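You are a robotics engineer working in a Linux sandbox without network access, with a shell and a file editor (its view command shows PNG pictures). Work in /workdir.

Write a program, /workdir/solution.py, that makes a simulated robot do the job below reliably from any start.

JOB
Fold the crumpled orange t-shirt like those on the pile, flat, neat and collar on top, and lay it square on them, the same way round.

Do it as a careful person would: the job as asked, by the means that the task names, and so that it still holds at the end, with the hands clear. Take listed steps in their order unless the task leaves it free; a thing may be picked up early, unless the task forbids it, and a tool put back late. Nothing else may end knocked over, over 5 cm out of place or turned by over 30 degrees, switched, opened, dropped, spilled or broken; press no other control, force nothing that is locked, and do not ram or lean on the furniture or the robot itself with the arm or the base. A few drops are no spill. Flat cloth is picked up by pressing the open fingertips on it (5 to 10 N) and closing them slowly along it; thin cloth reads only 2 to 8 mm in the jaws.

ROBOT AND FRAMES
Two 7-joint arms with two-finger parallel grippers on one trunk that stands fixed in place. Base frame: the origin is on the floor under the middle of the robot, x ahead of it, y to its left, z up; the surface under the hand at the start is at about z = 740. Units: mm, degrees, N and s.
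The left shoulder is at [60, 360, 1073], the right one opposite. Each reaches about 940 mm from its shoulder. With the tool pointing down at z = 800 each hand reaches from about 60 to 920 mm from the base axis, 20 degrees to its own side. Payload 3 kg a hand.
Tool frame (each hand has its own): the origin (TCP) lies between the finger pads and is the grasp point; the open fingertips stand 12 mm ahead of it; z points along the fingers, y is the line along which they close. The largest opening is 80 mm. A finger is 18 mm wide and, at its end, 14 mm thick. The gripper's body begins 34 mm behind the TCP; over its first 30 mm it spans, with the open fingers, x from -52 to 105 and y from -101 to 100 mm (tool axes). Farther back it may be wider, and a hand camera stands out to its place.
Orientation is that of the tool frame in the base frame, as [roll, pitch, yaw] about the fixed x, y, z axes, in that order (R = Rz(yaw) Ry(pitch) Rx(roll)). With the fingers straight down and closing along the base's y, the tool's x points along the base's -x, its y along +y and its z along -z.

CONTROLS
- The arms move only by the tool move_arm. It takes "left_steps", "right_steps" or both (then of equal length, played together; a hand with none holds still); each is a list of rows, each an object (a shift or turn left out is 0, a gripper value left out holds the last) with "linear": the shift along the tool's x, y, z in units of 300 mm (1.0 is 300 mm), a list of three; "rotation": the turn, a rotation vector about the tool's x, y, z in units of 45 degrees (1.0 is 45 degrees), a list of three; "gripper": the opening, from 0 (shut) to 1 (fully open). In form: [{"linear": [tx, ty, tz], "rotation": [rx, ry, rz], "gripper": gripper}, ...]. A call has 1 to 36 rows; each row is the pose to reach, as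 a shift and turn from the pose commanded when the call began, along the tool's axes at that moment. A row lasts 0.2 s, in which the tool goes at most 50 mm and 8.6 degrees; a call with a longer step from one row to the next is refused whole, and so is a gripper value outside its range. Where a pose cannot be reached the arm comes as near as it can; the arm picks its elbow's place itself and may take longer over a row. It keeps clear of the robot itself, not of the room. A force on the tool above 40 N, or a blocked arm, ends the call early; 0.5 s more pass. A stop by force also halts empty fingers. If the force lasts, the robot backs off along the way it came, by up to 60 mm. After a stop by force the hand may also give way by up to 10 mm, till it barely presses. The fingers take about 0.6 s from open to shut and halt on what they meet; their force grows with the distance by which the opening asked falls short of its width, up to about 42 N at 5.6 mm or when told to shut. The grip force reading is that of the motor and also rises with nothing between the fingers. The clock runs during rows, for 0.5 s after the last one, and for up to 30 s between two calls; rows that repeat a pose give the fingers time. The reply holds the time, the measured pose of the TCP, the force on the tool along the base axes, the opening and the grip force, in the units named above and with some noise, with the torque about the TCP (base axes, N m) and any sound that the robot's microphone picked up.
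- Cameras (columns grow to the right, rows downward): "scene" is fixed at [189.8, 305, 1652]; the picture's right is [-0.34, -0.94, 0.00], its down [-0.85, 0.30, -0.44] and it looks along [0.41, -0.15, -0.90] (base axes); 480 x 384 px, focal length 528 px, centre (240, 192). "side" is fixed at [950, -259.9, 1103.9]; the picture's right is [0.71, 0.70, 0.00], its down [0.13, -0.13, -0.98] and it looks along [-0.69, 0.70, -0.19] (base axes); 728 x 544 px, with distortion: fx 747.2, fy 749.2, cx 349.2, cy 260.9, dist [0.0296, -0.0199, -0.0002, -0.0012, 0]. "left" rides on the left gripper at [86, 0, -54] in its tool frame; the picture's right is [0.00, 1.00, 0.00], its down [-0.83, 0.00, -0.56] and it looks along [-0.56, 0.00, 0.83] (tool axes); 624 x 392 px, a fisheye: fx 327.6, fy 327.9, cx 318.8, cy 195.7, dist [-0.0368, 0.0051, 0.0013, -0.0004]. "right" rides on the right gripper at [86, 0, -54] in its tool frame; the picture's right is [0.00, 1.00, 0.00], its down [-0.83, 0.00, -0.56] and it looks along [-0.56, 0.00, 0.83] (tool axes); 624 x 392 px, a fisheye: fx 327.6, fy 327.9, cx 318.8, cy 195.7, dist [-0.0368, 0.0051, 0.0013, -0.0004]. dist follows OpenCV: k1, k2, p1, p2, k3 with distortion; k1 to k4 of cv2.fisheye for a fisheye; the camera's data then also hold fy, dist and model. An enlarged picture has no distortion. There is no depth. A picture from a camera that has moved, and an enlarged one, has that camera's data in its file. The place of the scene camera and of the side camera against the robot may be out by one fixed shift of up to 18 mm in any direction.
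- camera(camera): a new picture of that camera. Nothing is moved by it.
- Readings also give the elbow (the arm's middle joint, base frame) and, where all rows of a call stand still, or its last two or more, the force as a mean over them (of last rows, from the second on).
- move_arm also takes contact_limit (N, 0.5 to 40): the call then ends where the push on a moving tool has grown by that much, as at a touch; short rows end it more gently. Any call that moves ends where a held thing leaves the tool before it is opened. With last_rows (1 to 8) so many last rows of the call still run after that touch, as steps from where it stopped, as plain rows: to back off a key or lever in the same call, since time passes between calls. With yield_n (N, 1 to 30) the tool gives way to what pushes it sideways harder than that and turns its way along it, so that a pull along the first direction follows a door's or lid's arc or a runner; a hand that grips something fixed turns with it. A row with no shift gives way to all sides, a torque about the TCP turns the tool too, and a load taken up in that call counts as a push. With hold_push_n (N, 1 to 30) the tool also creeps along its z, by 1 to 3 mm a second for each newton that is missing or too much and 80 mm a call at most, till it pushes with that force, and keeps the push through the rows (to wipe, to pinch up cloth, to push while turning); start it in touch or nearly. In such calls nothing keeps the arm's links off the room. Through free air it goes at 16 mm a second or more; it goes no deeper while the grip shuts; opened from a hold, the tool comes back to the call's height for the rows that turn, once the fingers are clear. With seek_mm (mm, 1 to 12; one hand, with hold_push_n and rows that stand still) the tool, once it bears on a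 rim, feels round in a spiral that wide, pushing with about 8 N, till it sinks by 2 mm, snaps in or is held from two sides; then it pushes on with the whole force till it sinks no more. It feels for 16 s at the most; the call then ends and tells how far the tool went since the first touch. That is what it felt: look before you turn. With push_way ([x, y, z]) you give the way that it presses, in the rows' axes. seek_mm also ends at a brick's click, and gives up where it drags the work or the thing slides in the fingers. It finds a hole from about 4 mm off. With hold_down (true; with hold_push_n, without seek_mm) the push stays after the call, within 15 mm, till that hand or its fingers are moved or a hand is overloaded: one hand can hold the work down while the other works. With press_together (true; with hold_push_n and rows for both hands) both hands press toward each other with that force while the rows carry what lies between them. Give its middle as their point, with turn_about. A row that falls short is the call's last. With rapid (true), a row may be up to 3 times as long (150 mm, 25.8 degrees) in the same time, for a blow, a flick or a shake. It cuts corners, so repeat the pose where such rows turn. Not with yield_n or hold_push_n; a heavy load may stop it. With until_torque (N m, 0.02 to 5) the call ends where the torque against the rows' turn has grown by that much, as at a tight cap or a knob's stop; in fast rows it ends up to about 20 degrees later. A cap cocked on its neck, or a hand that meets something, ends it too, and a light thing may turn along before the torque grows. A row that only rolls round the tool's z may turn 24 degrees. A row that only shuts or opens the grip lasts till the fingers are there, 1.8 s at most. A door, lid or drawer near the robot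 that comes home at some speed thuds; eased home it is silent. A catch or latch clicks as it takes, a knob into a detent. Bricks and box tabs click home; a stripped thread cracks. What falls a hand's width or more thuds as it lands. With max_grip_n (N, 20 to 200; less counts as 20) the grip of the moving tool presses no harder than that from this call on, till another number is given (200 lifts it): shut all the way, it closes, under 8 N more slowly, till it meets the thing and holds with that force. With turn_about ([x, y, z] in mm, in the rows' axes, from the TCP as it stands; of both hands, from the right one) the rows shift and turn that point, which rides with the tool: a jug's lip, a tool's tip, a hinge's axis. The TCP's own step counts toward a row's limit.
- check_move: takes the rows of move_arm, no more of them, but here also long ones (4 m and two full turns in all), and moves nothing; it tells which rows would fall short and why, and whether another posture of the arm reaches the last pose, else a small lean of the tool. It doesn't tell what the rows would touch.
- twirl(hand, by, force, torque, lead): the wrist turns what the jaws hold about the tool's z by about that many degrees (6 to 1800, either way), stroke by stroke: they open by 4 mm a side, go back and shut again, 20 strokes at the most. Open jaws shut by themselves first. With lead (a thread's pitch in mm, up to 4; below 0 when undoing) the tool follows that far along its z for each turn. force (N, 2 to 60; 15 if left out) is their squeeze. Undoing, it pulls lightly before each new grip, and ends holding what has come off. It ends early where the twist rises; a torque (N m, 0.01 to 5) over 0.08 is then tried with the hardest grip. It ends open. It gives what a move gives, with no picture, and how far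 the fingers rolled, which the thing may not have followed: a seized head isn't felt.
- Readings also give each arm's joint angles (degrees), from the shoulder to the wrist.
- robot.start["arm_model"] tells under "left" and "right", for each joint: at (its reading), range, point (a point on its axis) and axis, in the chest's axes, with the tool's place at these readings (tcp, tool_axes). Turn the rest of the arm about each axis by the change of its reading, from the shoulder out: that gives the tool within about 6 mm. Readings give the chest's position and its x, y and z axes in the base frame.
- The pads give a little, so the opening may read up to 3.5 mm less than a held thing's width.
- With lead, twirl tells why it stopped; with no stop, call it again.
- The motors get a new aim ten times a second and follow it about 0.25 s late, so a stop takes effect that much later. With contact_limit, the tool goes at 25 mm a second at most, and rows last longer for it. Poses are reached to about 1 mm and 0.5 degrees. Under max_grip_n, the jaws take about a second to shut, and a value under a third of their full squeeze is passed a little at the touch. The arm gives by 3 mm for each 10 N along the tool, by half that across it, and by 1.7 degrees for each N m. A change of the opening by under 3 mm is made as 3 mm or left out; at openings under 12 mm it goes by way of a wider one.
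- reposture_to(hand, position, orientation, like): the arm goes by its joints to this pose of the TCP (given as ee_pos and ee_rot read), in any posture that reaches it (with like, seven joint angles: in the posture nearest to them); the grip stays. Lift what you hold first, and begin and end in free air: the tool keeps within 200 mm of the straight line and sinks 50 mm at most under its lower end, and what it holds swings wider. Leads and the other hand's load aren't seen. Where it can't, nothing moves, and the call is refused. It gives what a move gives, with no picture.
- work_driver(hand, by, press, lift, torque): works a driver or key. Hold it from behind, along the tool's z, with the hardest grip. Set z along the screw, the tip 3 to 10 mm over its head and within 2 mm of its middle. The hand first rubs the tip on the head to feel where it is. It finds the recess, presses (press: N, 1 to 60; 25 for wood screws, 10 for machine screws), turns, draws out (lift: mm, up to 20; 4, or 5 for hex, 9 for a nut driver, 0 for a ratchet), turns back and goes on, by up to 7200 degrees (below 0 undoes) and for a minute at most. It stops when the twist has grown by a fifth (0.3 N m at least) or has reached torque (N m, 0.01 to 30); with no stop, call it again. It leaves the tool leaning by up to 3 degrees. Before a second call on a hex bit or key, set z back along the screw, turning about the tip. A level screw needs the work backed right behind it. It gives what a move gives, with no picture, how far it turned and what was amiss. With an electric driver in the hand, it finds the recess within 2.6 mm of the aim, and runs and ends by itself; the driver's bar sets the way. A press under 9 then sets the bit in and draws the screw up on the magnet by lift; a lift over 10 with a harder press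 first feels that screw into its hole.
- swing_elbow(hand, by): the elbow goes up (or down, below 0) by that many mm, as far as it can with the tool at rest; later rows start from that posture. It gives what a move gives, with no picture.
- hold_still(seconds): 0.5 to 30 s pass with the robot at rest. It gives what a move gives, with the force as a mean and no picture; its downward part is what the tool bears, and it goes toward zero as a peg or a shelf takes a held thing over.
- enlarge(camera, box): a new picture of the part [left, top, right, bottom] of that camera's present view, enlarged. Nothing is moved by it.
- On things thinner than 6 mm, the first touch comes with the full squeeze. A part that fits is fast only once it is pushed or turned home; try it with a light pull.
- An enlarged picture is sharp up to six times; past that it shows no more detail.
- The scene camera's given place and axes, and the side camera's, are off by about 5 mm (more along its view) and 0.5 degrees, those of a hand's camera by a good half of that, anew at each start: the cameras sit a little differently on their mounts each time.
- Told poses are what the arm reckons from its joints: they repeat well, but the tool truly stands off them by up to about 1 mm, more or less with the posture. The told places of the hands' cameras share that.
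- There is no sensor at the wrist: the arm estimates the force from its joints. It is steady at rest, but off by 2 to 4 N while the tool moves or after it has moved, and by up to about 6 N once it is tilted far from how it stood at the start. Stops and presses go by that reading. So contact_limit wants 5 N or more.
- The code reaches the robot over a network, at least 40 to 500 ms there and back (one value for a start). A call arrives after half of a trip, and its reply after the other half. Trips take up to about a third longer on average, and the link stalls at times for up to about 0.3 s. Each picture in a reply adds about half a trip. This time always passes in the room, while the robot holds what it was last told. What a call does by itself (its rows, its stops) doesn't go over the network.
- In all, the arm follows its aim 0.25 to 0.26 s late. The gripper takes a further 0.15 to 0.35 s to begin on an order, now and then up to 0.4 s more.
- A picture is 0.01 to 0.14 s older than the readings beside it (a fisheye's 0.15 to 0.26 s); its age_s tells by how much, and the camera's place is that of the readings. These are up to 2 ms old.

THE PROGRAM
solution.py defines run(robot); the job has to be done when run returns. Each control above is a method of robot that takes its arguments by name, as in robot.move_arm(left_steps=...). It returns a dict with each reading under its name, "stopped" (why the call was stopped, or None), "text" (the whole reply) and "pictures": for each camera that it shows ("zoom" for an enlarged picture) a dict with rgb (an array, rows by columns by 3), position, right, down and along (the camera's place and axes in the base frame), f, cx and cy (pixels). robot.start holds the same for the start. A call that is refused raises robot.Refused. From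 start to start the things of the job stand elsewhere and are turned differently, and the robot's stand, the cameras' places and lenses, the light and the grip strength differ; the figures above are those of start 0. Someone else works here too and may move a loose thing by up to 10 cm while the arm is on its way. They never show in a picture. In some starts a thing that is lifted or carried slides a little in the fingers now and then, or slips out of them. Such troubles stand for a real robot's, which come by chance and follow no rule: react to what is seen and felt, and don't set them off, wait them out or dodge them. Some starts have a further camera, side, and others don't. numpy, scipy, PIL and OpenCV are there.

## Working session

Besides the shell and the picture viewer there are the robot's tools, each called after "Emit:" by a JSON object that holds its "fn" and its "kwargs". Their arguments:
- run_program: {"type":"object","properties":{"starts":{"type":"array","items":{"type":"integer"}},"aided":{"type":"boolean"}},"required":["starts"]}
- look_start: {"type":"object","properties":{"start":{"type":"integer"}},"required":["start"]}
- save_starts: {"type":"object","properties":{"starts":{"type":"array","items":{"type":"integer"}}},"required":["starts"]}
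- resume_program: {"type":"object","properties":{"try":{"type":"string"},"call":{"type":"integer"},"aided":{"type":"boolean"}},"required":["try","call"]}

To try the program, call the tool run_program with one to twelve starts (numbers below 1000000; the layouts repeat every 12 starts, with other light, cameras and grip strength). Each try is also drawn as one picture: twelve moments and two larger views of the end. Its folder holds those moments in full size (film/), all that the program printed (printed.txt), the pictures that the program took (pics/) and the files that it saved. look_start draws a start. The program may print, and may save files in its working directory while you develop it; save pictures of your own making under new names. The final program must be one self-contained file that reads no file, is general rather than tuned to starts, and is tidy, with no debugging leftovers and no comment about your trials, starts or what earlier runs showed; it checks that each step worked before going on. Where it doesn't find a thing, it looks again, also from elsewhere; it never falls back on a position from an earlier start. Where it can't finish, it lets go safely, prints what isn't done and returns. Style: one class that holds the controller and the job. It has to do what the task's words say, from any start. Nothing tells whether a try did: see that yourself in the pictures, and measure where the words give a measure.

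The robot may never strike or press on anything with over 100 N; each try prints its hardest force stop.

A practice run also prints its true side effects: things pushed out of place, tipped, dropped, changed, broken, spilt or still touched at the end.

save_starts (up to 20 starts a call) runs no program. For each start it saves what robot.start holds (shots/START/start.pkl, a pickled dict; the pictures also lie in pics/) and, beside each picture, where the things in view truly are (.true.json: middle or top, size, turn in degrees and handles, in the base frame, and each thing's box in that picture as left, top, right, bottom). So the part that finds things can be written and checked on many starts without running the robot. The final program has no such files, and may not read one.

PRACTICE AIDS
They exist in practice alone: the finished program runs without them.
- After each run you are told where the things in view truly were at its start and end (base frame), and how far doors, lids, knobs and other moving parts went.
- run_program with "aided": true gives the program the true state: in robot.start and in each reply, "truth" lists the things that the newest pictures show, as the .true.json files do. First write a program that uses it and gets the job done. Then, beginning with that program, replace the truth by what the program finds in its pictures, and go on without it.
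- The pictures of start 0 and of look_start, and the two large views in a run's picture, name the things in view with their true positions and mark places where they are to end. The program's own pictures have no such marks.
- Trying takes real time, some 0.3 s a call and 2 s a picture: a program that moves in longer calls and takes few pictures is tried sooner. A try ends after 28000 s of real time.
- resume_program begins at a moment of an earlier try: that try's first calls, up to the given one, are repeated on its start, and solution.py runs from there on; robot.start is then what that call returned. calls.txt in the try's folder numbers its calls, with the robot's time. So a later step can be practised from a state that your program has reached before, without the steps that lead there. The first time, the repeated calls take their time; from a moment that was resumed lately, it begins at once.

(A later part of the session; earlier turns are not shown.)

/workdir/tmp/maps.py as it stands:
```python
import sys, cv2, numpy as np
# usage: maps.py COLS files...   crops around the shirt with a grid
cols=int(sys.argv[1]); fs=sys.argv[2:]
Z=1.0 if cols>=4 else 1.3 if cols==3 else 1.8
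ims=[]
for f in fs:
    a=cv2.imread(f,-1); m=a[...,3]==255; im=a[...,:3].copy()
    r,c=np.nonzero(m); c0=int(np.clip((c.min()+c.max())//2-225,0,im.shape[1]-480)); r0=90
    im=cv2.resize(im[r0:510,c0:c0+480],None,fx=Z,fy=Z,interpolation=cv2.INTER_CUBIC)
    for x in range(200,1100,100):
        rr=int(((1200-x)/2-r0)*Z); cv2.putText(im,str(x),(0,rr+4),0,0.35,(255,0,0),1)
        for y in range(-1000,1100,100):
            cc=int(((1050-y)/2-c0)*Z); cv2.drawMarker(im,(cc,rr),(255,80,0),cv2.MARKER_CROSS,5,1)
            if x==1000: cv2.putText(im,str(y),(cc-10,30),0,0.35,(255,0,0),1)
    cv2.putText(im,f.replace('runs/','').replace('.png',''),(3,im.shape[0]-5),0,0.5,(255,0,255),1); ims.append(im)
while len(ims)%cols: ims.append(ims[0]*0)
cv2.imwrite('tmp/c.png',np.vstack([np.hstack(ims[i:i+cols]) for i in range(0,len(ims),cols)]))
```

View /workdir/tmp/c1.png

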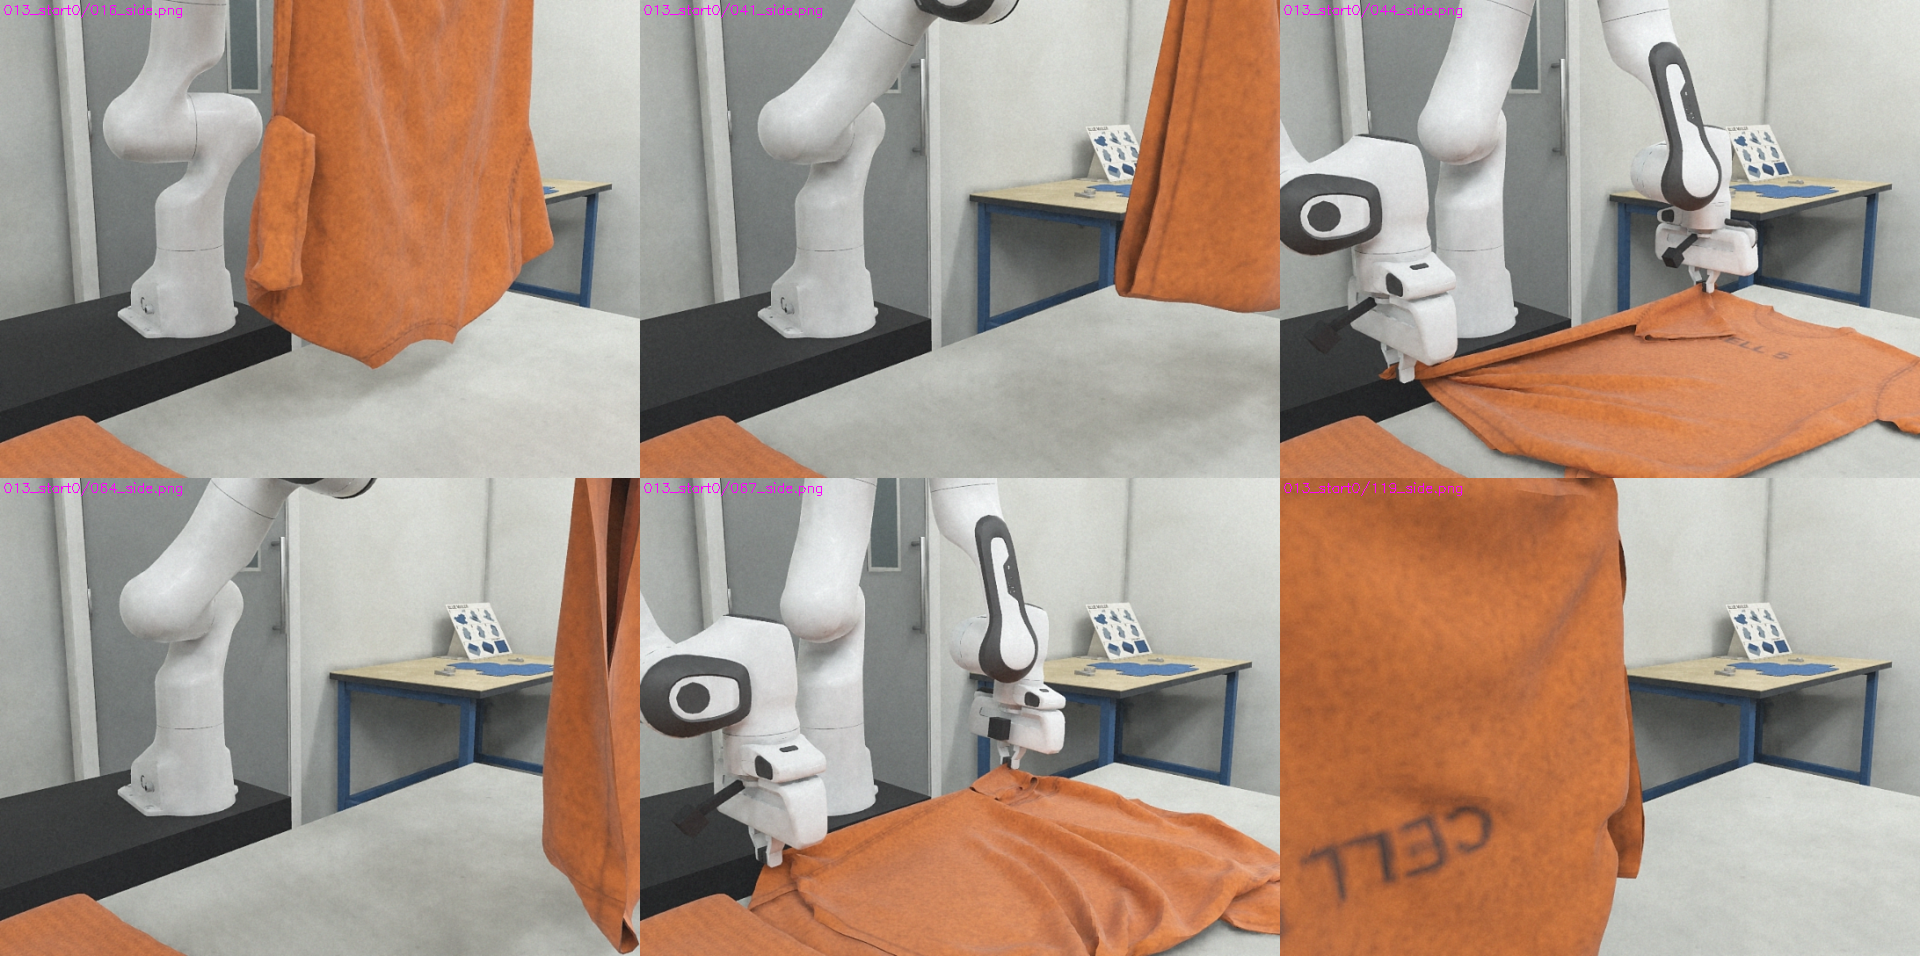

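View /workdir/tmp/c.png

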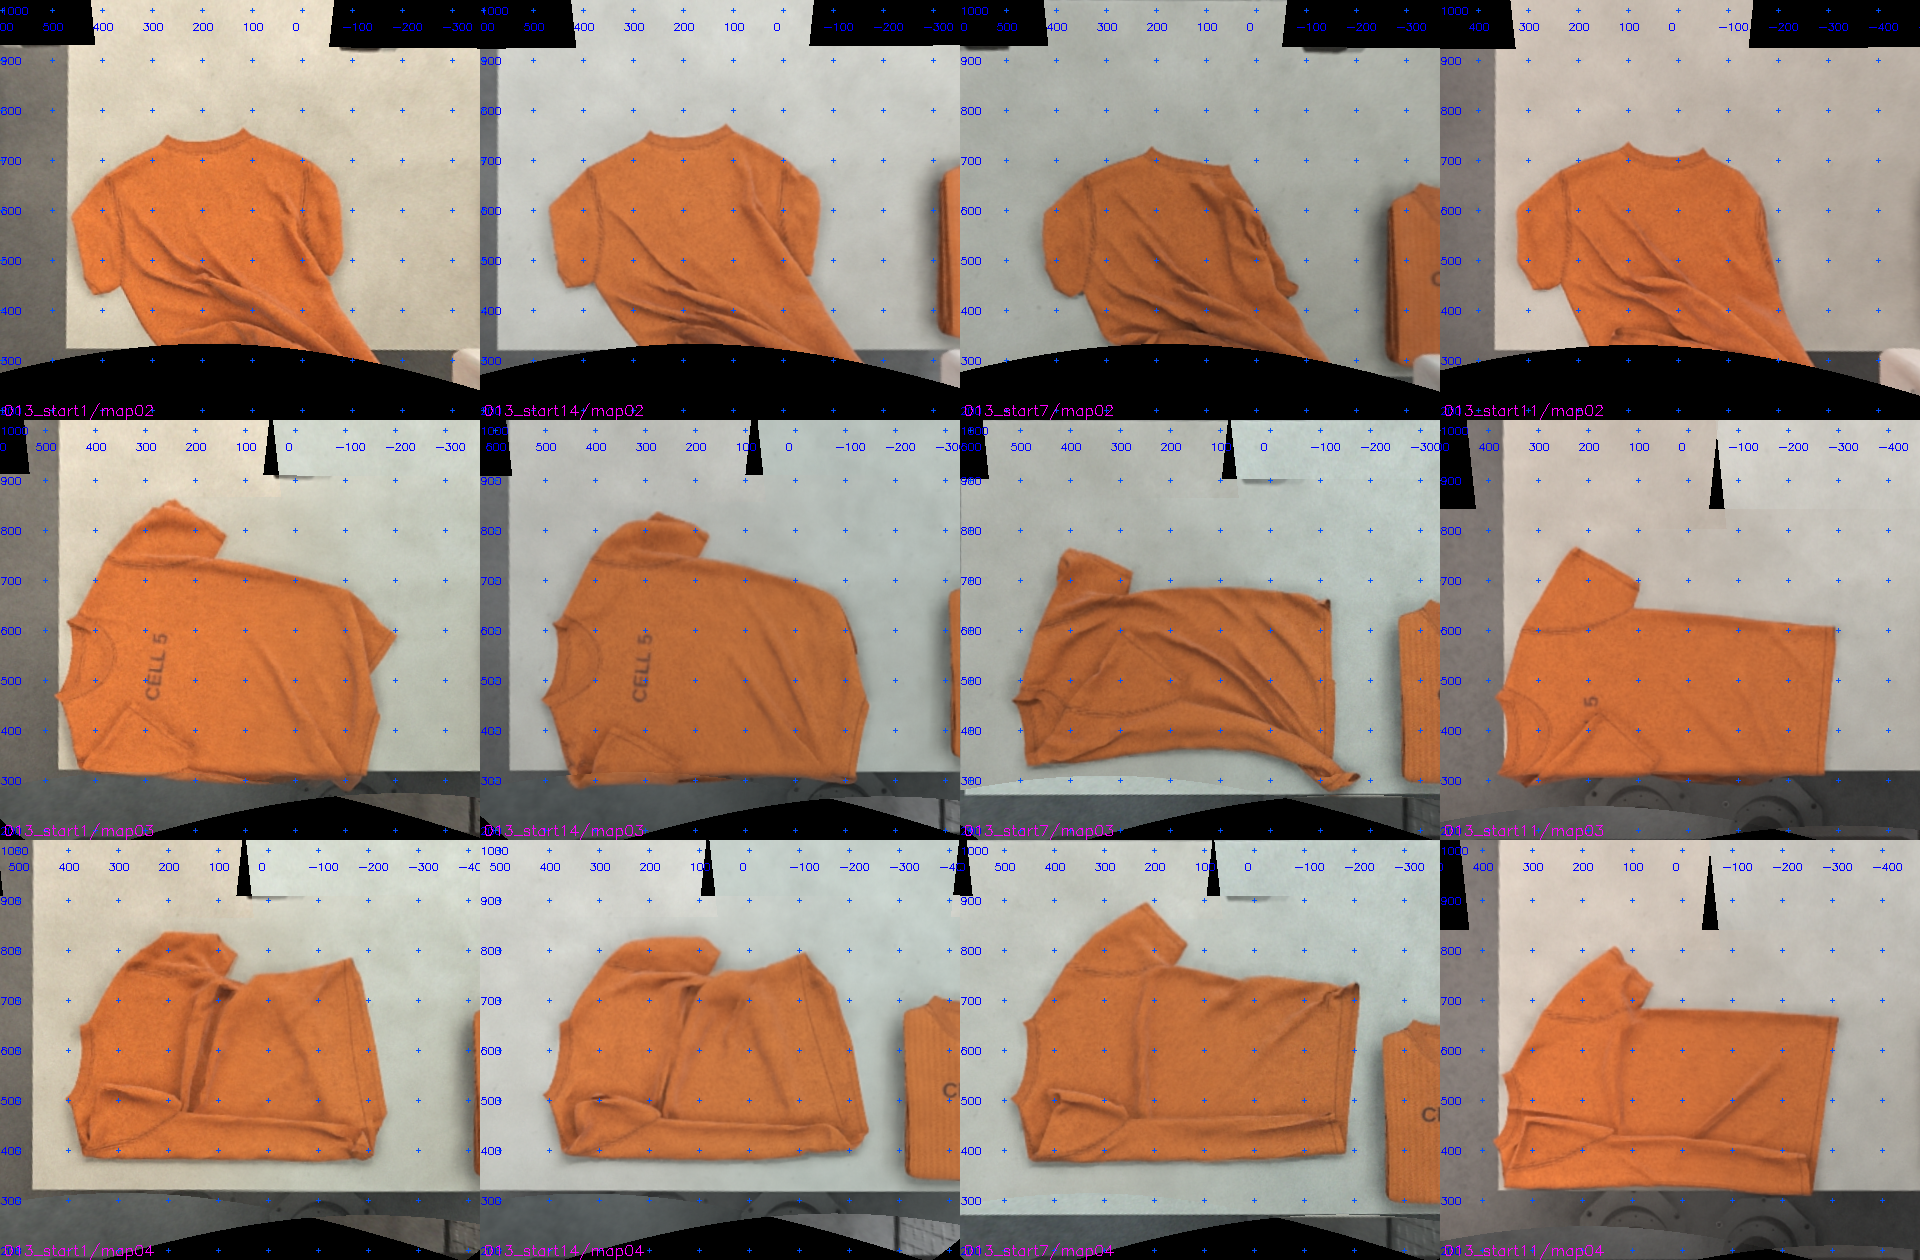

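```bash
cd /workdir && for s in 0 1 11; do echo == $s; awk '/#10 /,/map 3/' runs/013_start$s/log.txt | sed -E 's/ F\[[^]]*\]//g; s/ j\[[^]]*\]//g; s/ t=[0-9.]+ \([0-9]+\)//' | cut -c1-170 | tr -d '\n' | sed 's/  #/\n#/g' | sed 's/, /,/g; s/      / /g'; echo; done; cat shots/0/pics/*scene.true.json 2>/dev/null | head -c 1500; ls shots/0 shots/0/pics
```

```text
== 0

#10 l[308,580,754] o4.4 r[360,203,754] o4.4
#11 l[507,601,1453] o4.4 r[511,158,1452] o4.2 T [[513,129,1438],[498,626,1446],[509,612,915],[552,126,940]] [519.0,365.0,824.0]  snap 12
#13 l[504,603,1452] o4.4 r[510,159,1451] o4.2 T [[512,131,1438],[496,628,1445],[452,637,919],[532,175,929]] [451.0,371.0,822.0]  snap 14
#15 l[705,601,1444] o4.4 r[711,159,1440] o4.2 T [[721,135,1422],[701,627,1438],[728,619,907],[782,181,924]] [753.0,371.0,813.0]
#16 l[309,603,1061] o4.4 r[311,158,1062] o4.2 T [[311,127,1062],[301,626,1052],[515,621,741],[542,195,781]] [653.0,369.0,742.0]
#17 l[309,604,1062] o40.5 r[311,158,1062] o4.2 T [[311,127,1062],[366,440,787],[499,608,741],[544,193,780]] [653.0,370.0,742.0]
#18 l[308,603,1142] o40.5 r[311,158,1062] o4.2 T [[310,128,1062],[365,440,788],[499,608,741],[544,193,780]] [653.0,370.0,742.0]
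#19 l[308,603,1141] o40.5 r[310,88,1012] o4.2 T [[310,57,1012],[364,433,794],[499,608,741],[544,194,780]] [653.0,370.0,742.0]
#20 l[567,360,1292] o80.1 r[311,89,1012] o4.2 T [[310,58,1012],[364,434,794],[499,608,741],[544,193,780]] [653.0,370.0,742.0]map 2 after call 21shoulder [558. 188.]
#22 l[557,188,863] o50.0 r[311,89,1012] o4.2 T [[310,58,1012],[364,434,794],[499,608,741],[544,193,780]] [653.0,370.0,742.0]
#23 l[558,188,766] o50.0 r[311,88,1012] o4.2 T [[310,58,1012],[364,434,794],[499,608,741],[544,193,780]] [653.0,370.0,742.0]
#24 l[558,188,754] o50.0 r[311,88,1012] o4.2 T [[310,58,1012],[364,434,794],[499,608,741],[544,194,778]] [653.0,370.0,742.0]
#25 l[558,188,754] o25.3 r[311,89,1012] o4.2 T [[310,58,1012],[364,433,794],[499,608,741],[543,190,786]] [649.0,365.0,742.0]
#26 l[558,188,754] o4.1 r[311,88,1012] o4.2 T [[310,58,1012],[364,430,794],[499,604,741],[543,174,789]] [648.0,356.0,742.0]
#27 l[703,587,1366] o4.1 r[705,115,1367] o4.1 T [[709,87,1355],[657,101,973],[701,609,823],[749,588,1225]] [684.0,680.0,1191.0]
#28 l[702,716,1366] o4.1 r[705,115,1367] o4.1 T [[709,88,1355],[675,133,973],[698,651,830],[728,643,1235]] [702.0,781.0,1183.0]stretched 600.0
#29 l[842,705,1322] o4.1 r[786,115,1367] o4.1 T [[794,89,1353],[763,116,975],[870,604,799],[871,626,1201]] [858.0,760.0,1141.0]  snap 30
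#31 l[292,703,786] o4.1 r[250,116,787] o4.1 T [[250,87,787],[546,120,742],[797,599,741],[406,624,750]] [460.0,760.0,742.0]  snap 32
#33 l[292,703,786] o40.0 r[250,117,787] o40.0
#34 l[278,704,866] o40.0 r[237,116,866] o40.0
#35 l[474,591,1292] o80.1 r[437,91,1292] o80.1map 3 after call 37
== 1

#10 l[618,421,1454] o3.8 r[619,-24,1452] o4.9 T [[622,-58,1439],[620,434,1445],[609,429,924],[612,-35,936]] [617.0,183.0,826.0]  snap 11
#12 l[616,421,1454] o3.8 r[618,-24,1453] o4.9 T [[620,-58,1441],[618,434,1446],[592,449,927],[572,-15,935]] [587.0,188.0,825.0]  snap 13
#14 l[818,420,1444] o3.8 r[820,-24,1442] o4.5 T [[831,-55,1426],[825,433,1439],[833,431,919],[863,-32,927]] [869.0,187.0,819.0]
#15 l[309,422,1062] o3.8 r[310,-24,1062] o4.5 T [[310,-60,1060],[308,434,1052],[609,430,741],[585,-19,741]] [752.0,186.0,742.0]
#16 l[309,422,1062] o39.9 r[309,-24,1061] o4.5 T [[310,-60,1059],[323,192,769],[561,405,741],[588,-23,741]] [743.0,189.0,742.0]
#17 l[308,422,1142] o39.9 r[309,-24,1061] o4.5 T [[310,-60,1059],[321,192,769],[561,405,741],[588,-23,741]] [743.0,189.0,742.0]
#18 l[308,422,1142] o39.9 r[310,-94,1011] o4.5 T [[310,-130,1009],[263,174,723],[561,404,741],[588,-23,741]] [742.0,189.0,742.0]
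#19 l[567,178,1293] o79.8 r[310,-94,1012] o4.5 T [[310,-129,1009],[276,53,624],[561,404,741],[588,-23,741]] [742.0,189.0,742.0]map 2 after call 20shoulder [654. -26.]
#21 l[652,-26,863] o49.7 r[309,-94,1012] o4.5 T [[310,-129,1009],[276,53,624],[561,404,741],[588,-23,741]] [742.0,189.0,742.0]
#22 l[653,-27,768] o49.7 r[309,-94,1012] o4.5 T [[310,-129,1009],[275,53,624],[561,404,741],[588,-23,741]] [742.0,189.0,742.0]
#23 l[653,-27,755] o49.7 r[309,-94,1012] o4.5 T [[310,-129,1009],[275,53,624],[561,404,741],[588,-23,741]] [742.0,189.0,742.0]
#24 l[654,-27,755] o24.8 r[310,-94,1012] o4.5 T [[310,-130,1009],[275,53,624],[560,403,741],[588,-22,741]] [738.0,183.0,742.0]
#25 l[654,-27,755] o3.8 r[309,-94,1012] o4.5 T [[310,-130,1009],[274,52,623],[560,401,741],[589,-22,741]] [737.0,175.0,742.0]
#26 l[823,286,1369] o3.8 r[824,-182,1367] o4.5 T [[828,-217,1359],[835,-231,982],[803,281,800],[855,270,1254]] [851.0,366.0,1154.0]
#27 l[823,401,1368] o3.8 r[824,-179,1366] o4.5 T [[827,-213,1359],[810,-196,982],[799,319,807],[850,346,1258]] [846.0,455.0,1149.0]stretched 582.4
#28 l[935,390,1331] o3.8 r[903,-180,1366] o4.5 T [[910,-214,1358],[895,-218,985],[947,282,779],[967,332,1230]] [969.0,437.0,1114.0]  snap 29
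#30 l[352,391,790] o3.8 r[313,-182,786] o4.5 T [[316,-217,785],[574,-188,742],[848,257,741],[438,336,748]] [538.0,444.0,742.0]  snap 31
#32 l[352,392,790] o39.5 r[313,-183,786] o39.5
#33 l[338,392,870] o39.5 r[299,-182,865] o39.5
#34 l[550,294,1291] o79.8 r[509,-207,1291] o79.4map 3 after call 36
== 11

#10 l[648,336,1452] o4.4 r[652,-111,1451] o4.9 T [[656,-146,1442],[648,359,1433],[648,324,915],[621,-74,1010]] [682.0,13.0,871.0]  snap 11
#12 l[646,336,1454] o4.4 r[652,-112,1452] o4.9 T [[655,-147,1443],[645,359,1435],[700,319,918],[683,-76,1009]] [692.0,16.0,871.0]  snap 13
#14 l[848,336,1443] o4.2 r[852,-112,1440] o4.8 T [[861,-145,1431],[858,358,1426],[873,306,913],[860,-75,1006]] [923.0,14.0,871.0]
#15 l[309,335,1061] o4.2 r[311,-111,1062] o4.2 T [[317,-145,1060],[300,359,1043],[618,306,741],[513,-89,741]] [714.0,25.0,742.0]
#16 l[309,335,1061] o40.3 r[311,-112,1062] o4.2 T [[317,-145,1060],[364,128,763],[569,289,741],[515,-96,741]] [712.0,27.0,742.0]
#17 l[308,336,1141] o40.3 r[311,-112,1062] o4.2 T [[317,-145,1060],[363,128,763],[569,289,741],[515,-96,741]] [712.0,27.0,742.0]
#18 l[309,336,1141] o40.3 r[311,-182,1011] o4.2 T [[317,-215,1010],[358,125,764],[568,288,741],[515,-96,741]] [711.0,28.0,742.0]
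#19 l[568,93,1292] o80.1 r[311,-181,1012] o4.2 T [[317,-214,1010],[358,126,764],[568,288,741],[515,-96,741]] [711.0,28.0,742.0]map 2 after call 20shoulder [ 656. -102.]
#21 l[655,-102,862] o50.0 r[311,-182,1012] o4.2 T [[317,-215,1010],[358,126,764],[568,288,741],[515,-96,741]] [711.0,28.0,742.0]
#22 l[656,-102,767] o50.0 r[311,-181,1012] o4.2 T [[317,-215,1010],[358,126,764],[568,288,741],[515,-96,741]] [711.0,28.0,742.0]
#23 l[656,-103,755] o50.0 r[311,-181,1012] o4.2 T [[317,-215,1010],[358,126,764],[568,288,741],[516,-96,741]] [711.0,28.0,742.0]
#24 l[656,-103,755] o23.5 r[311,-181,1012] o4.2 T [[317,-215,1010],[354,125,764],[567,286,741],[519,-100,741]] [711.0,18.0,742.0]
#25 l[656,-103,755] o4.4 r[311,-181,1012] o4.2 T [[317,-215,1010],[345,123,764],[566,280,741],[521,-103,741]] [710.0,9.0,742.0]
#26 l[844,189,1367] o4.2 r[847,-285,1366] o4.1 T [[852,-320,1365],[830,-302,964],[834,216,881],[851,91,1196]] [819.0,242.0,1254.0]
#27 l[842,317,1368] o4.2 r[847,-285,1366] o4.1 T [[852,-320,1364],[824,-245,955],[839,302,879],[863,212,1191]] [846.0,371.0,1249.0]stretched 600.0
#28 l[934,306,1323] o4.2 r[926,-286,1366] o3.9 T [[931,-321,1364],[931,-275,952],[969,265,839],[977,200,1151]] [951.0,357.0,1205.0]  snap 29
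#30 l[313,305,811] o4.2 r[274,-283,833] o3.9 T [[281,-316,835],[611,-296,745],[755,247,746],[451,194,750]] [395.0,361.0,755.0]  snap 31
#32 l[314,305,811] o40.1 r[274,-283,833] o40.0
#33 l[300,306,891] o40.1 r[262,-283,913] o40.0
#34 l[487,193,1292] o80.1 r[449,-310,1292] o79.9map 3 after call 36
{"time_s": 0.0, "things": [{"name": "orange t-shirt", "centre": [465.0, 389.0, 768.0], "corners": [[597.0, 320.0, 782.0], [566.0, 516.0, 749.0], [296.0, 610.0, 742.0], [317.0, 200.0, 752.0]], "top_z": 848.0, "own_corners": [[378.0, 175.0, 745.0], [296.0, 610.0, 742.0], [575.0, 418.0, 745.0], [549.0, 347.0, 741.0]], "lies_open": 0.27, "neck": [528.0, 412.0, 779.0], "box": [101, 221, 268, 384]}, {"name": "folded orange t-shirt", "centre": [480.0, -94.0, 769.0], "size": [286.0, 372.0, 20.0], "yaw": -89.0, "tilt": 0, "foot_top_z": [760.0, 779.0], "box": [287, 126, 480, 324]}, {"name": "folded orange t-shirt", "centre": [486.0, -102.0, 749.0], "size": [286.0, 372.0, 20.0], "yaw": -91.0, "tilt": 0, "foot_top_z": [736.0, 762.0], "box": [322, 248, 480, 327]}]}shots/0:
pics
start.pkl

shots/0/pics:
000_left.json
000_left.png
000_left.true.json
000_right.json
000_right.png
000_right.true.json
000_scene.json
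000_scene.png
000_scene.true.json
000_side.json
000_side.png
000_side.true.json
```

```bash
cd /workdir && ls runs/006_start2/*.png; python tmp/maps.py 2 runs/006_start2/map0[345].png runs/013_start11/map04.png
```

```text
runs/006_start2/film.png
runs/006_start2/map01.png
runs/006_start2/map02.png
runs/006_start2/map03.png
runs/006_start2/map04.png
runs/006_start2/map05.png
```

View /workdir/tmp/c.png

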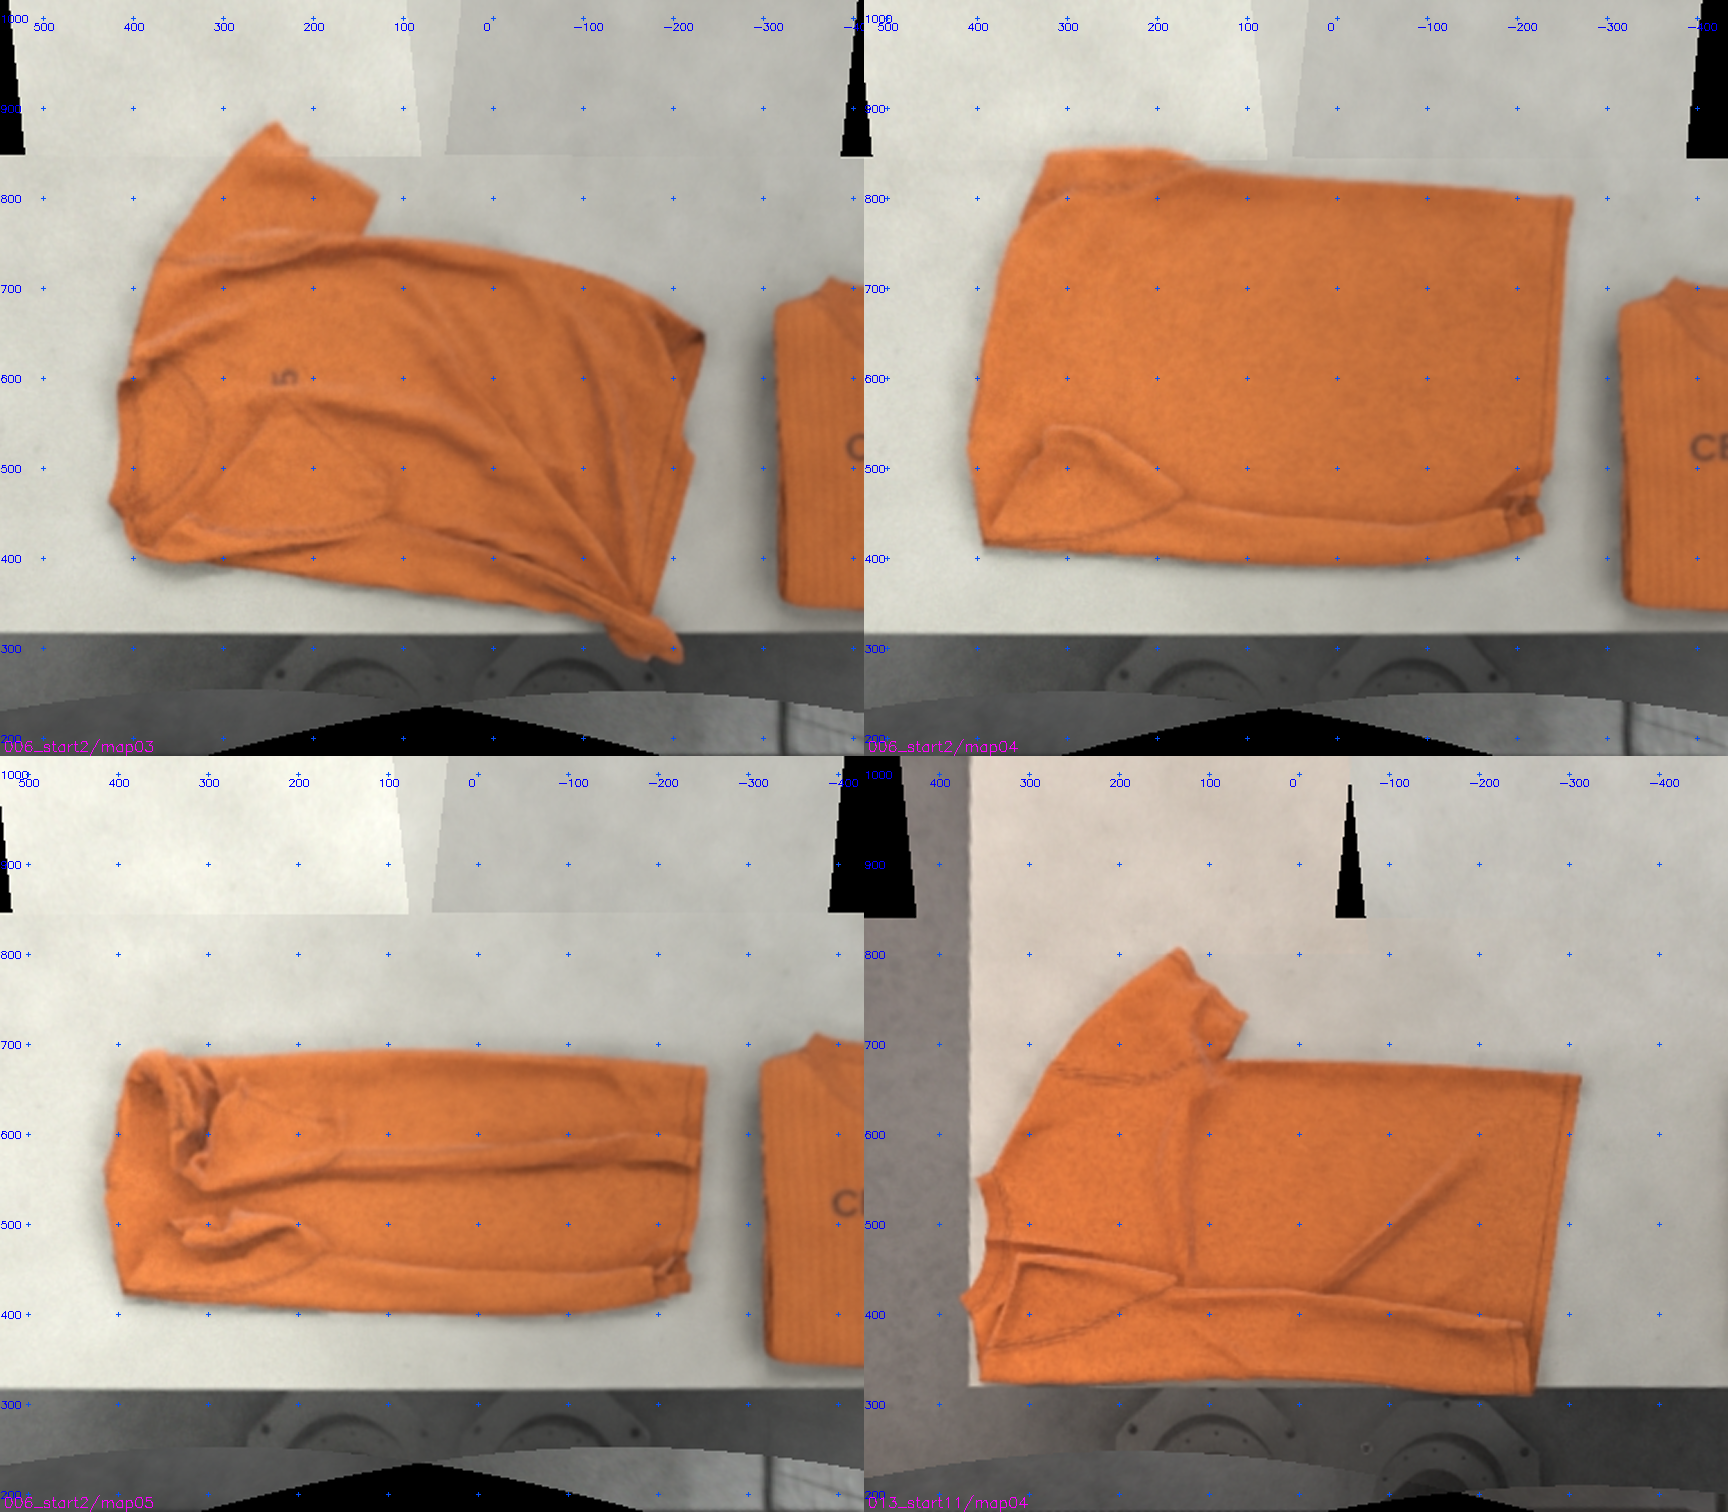

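```bash
cd /workdir && for s in 1 14 11; do echo == $s; grep -v "^      T" runs/013_start$s/log.txt | tail -5 | cut -c1-700; done; python tmp/maps.py 4 runs/013_start7/map0[567].png runs/013_start0/map07.png runs/013_start11/map05.png runs/013_start1/map06.png runs/013_start14/map06.png runs/013_start3/map02.png
```

```text
== 1
  #88 t=209.5 (1251) l[650,30,766] F[1,0,5] o61.9 j[2,95,38,-144] r[430,40,763] F[0,1,5] o61.9 j[0,128,12,90]
  #89 t=211.0 (1260) l[650,31,767] F[1,0,4] o61.9 j[2,95,38,-145] r[430,40,763] F[1,2,6] o61.9 j[1,128,12,89]
  #90 t=212.4 (1269) l[650,31,767] F[1,0,2] o31.1 j[2,95,38,-145] r[430,40,762] F[2,1,9] o29.7 j[1,128,13,90]
  #91 t=218.0 (1305) l[650,30,767] F[0,0,6] o9.4 j[3,95,38,-145] r[430,40,762] F[-1,2,10] o6.6 j[1,128,13,89]
  #92 t=224.7 (1353) l[671,-15,1183] F[0,0,-1] o8.8 j[76,49,104,-92] r[545,-78,1183] F[0,2,1] o5.9 j[5,112,65,-7] !! ['left hand SHORT: row 21 (row 21: the arm would meet the other arm; short by 10.0 mm and 3.0 degrees)', 'right hand SHORT: row 21 (row 21: the arm would meet the other arm; short by 24.0 mm and 4.0 degrees)']
== 14
  #91 t=196.4 (1208) l[642,19,768] F[1,0,3] o61.9 j[1,96,38,-145] r[432,-59,763] F[-1,1,0] o62.0 j[-1,137,7,101]
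  #92 t=198.2 (1219) l[641,19,769] F[2,0,2] o61.9 j[1,96,38,-145] r[433,-58,758] F[-1,0,3] o61.9 j[-1,136,7,102]
  #93 t=199.5 (1226) l[641,19,768] F[2,1,1] o31.4 j[1,96,38,-145] r[433,-58,757] F[0,2,6] o31.3 j[-2,136,6,102]
  #94 t=205.1 (1268) l[641,19,768] F[2,0,1] o8.8 j[1,96,38,-145] r[433,-58,757] F[0,2,8] o7.8 j[-2,136,7,102]
  #95 t=212.7 (1320) l[656,-64,1220] F[1,1,-2] o7.9 j[41,46,93,-103] r[505,-117,1219] F[-1,0,-1] o6.3 j[-55,116,77,26] !! ['right hand SHORT: row 22 (row 22: the arm would meet the other arm; short by 24.0 mm and 4.0 degrees)']
== 11
  #75 t=156.5 (1076) l[589,-248,757] F[0,-1,4] o30.4 j[63,44,67,-138] r[374,-233,758] F[2,-1,5] o29.8 j[30,155,16,111]
  #76 t=158.5 (1090) l[589,-248,757] F[-1,0,4] o4.4 j[63,44,67,-138] r[374,-233,758] F[0,0,5] o5.3 j[30,155,16,110]
draw 41.0
  #77 t=160.2 (1103) l[589,-248,805] F[-2,0,-1] o4.4 j[79,48,76,-134] r[374,-234,796] F[0,0,0] o5.3 j[46,160,19,83] !! ['right hand SHORT: row 3 (row 3: the arm would meet the other arm; short by 10.0 mm and 1.0 degrees)']
  #78 t=165.5 (1140) l[761,180,779] F[-9,-2,0] o4.1 j[71,78,71,-157] r[367,193,779] F[8,0,3] o4.2 j[141,111,27,69]
```

View /workdir/tmp/c.png

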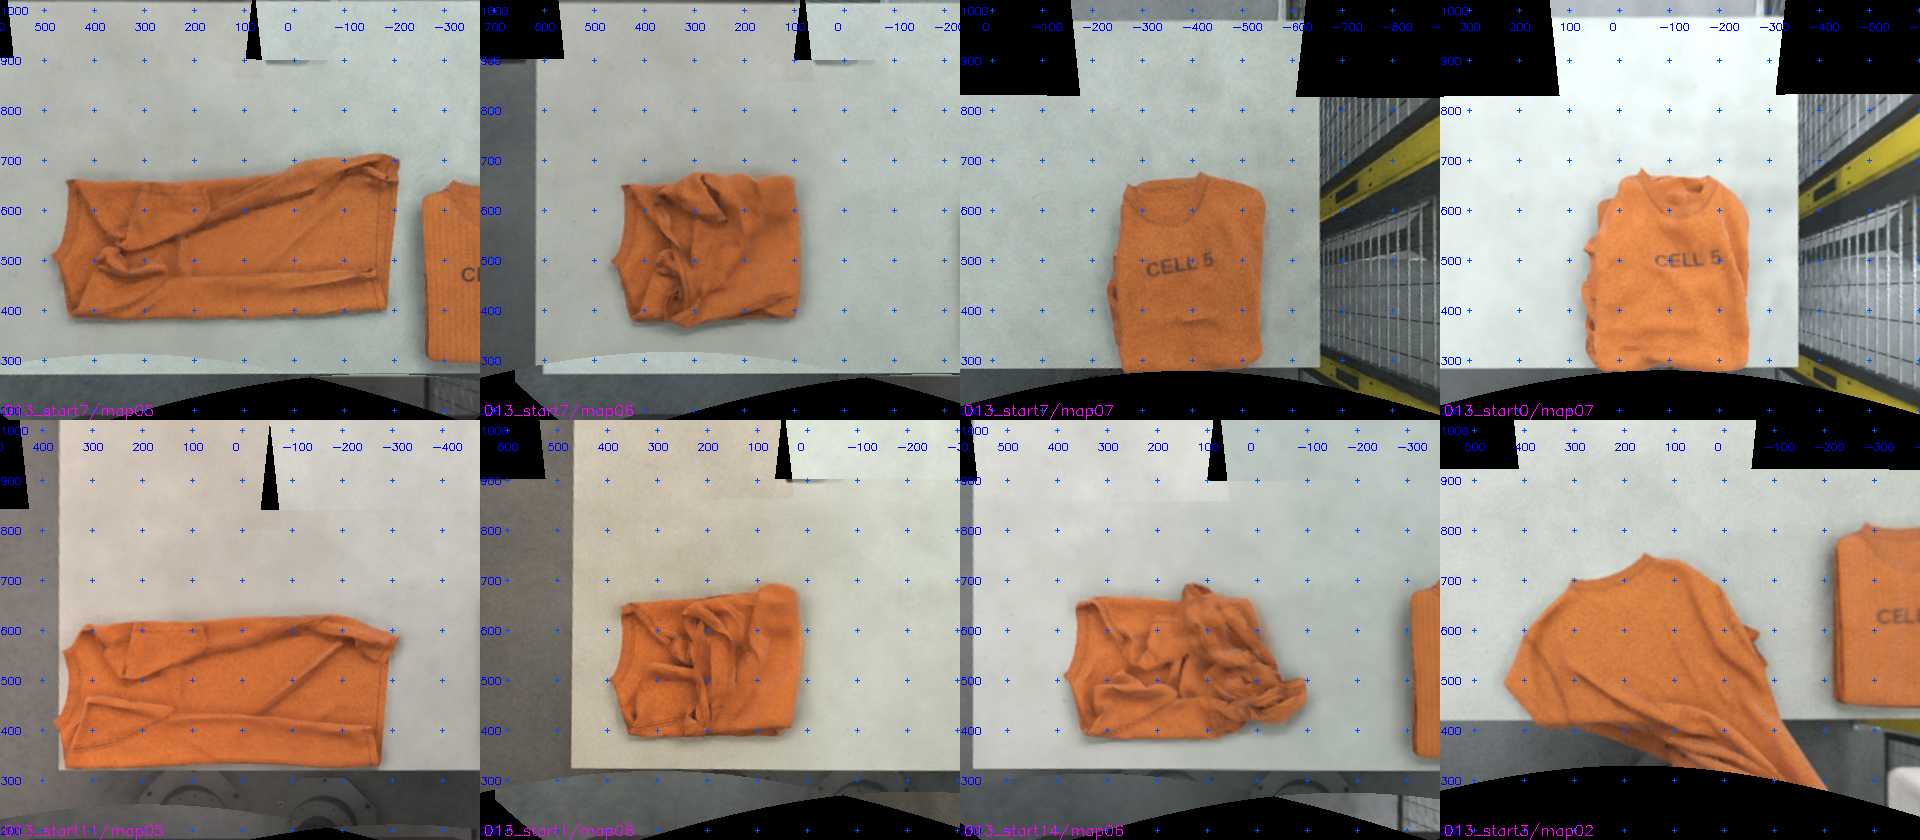

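```bash
cd /workdir && python - <<'E'
import cv2,numpy as np
ims=[]
for f,y0 in (("runs/013_start11/map03.png",420),("runs/013_start14/map03.png",560)):
    a=cv2.imread(f,-1)[...,:3]; c0=(1050-y0)//2; r0=(1200-880)//2
    im=cv2.resize(a[r0:r0+310,c0:c0+380],None,fx=2.5,fy=2.5,interpolation=cv2.INTER_CUBIC)
    g=im.astype(float); g=np.clip((g-cv2.GaussianBlur(g,(0,0),8))*2+g,0,255).astype(np.uint8); im=np.ascontiguousarray(g)
    for x in range(300,900,50):
        for y in range(-400,600,50):
            p=(int(((1050-y)/2-c0+.5)*2.5),int(((1200-x)/2-r0+.5)*2.5)); cv2.drawMarker(im,p,(255,80,0),cv2.MARKER_CROSS,7 if x%100==0 and y%100==0 else 3,1)
            if x==850 and y%100==0: cv2.putText(im,str(y),(p[0]-12,20),0,0.45,(255,0,0),1)
        if x%100==0: cv2.putText(im,str(x),(0,p[1]+4),0,0.45,(255,0,0),1)
    ims.append(im)
cv2.imwrite('tmp/c.png',np.hstack(ims))
E
```

```text
(no output)
```

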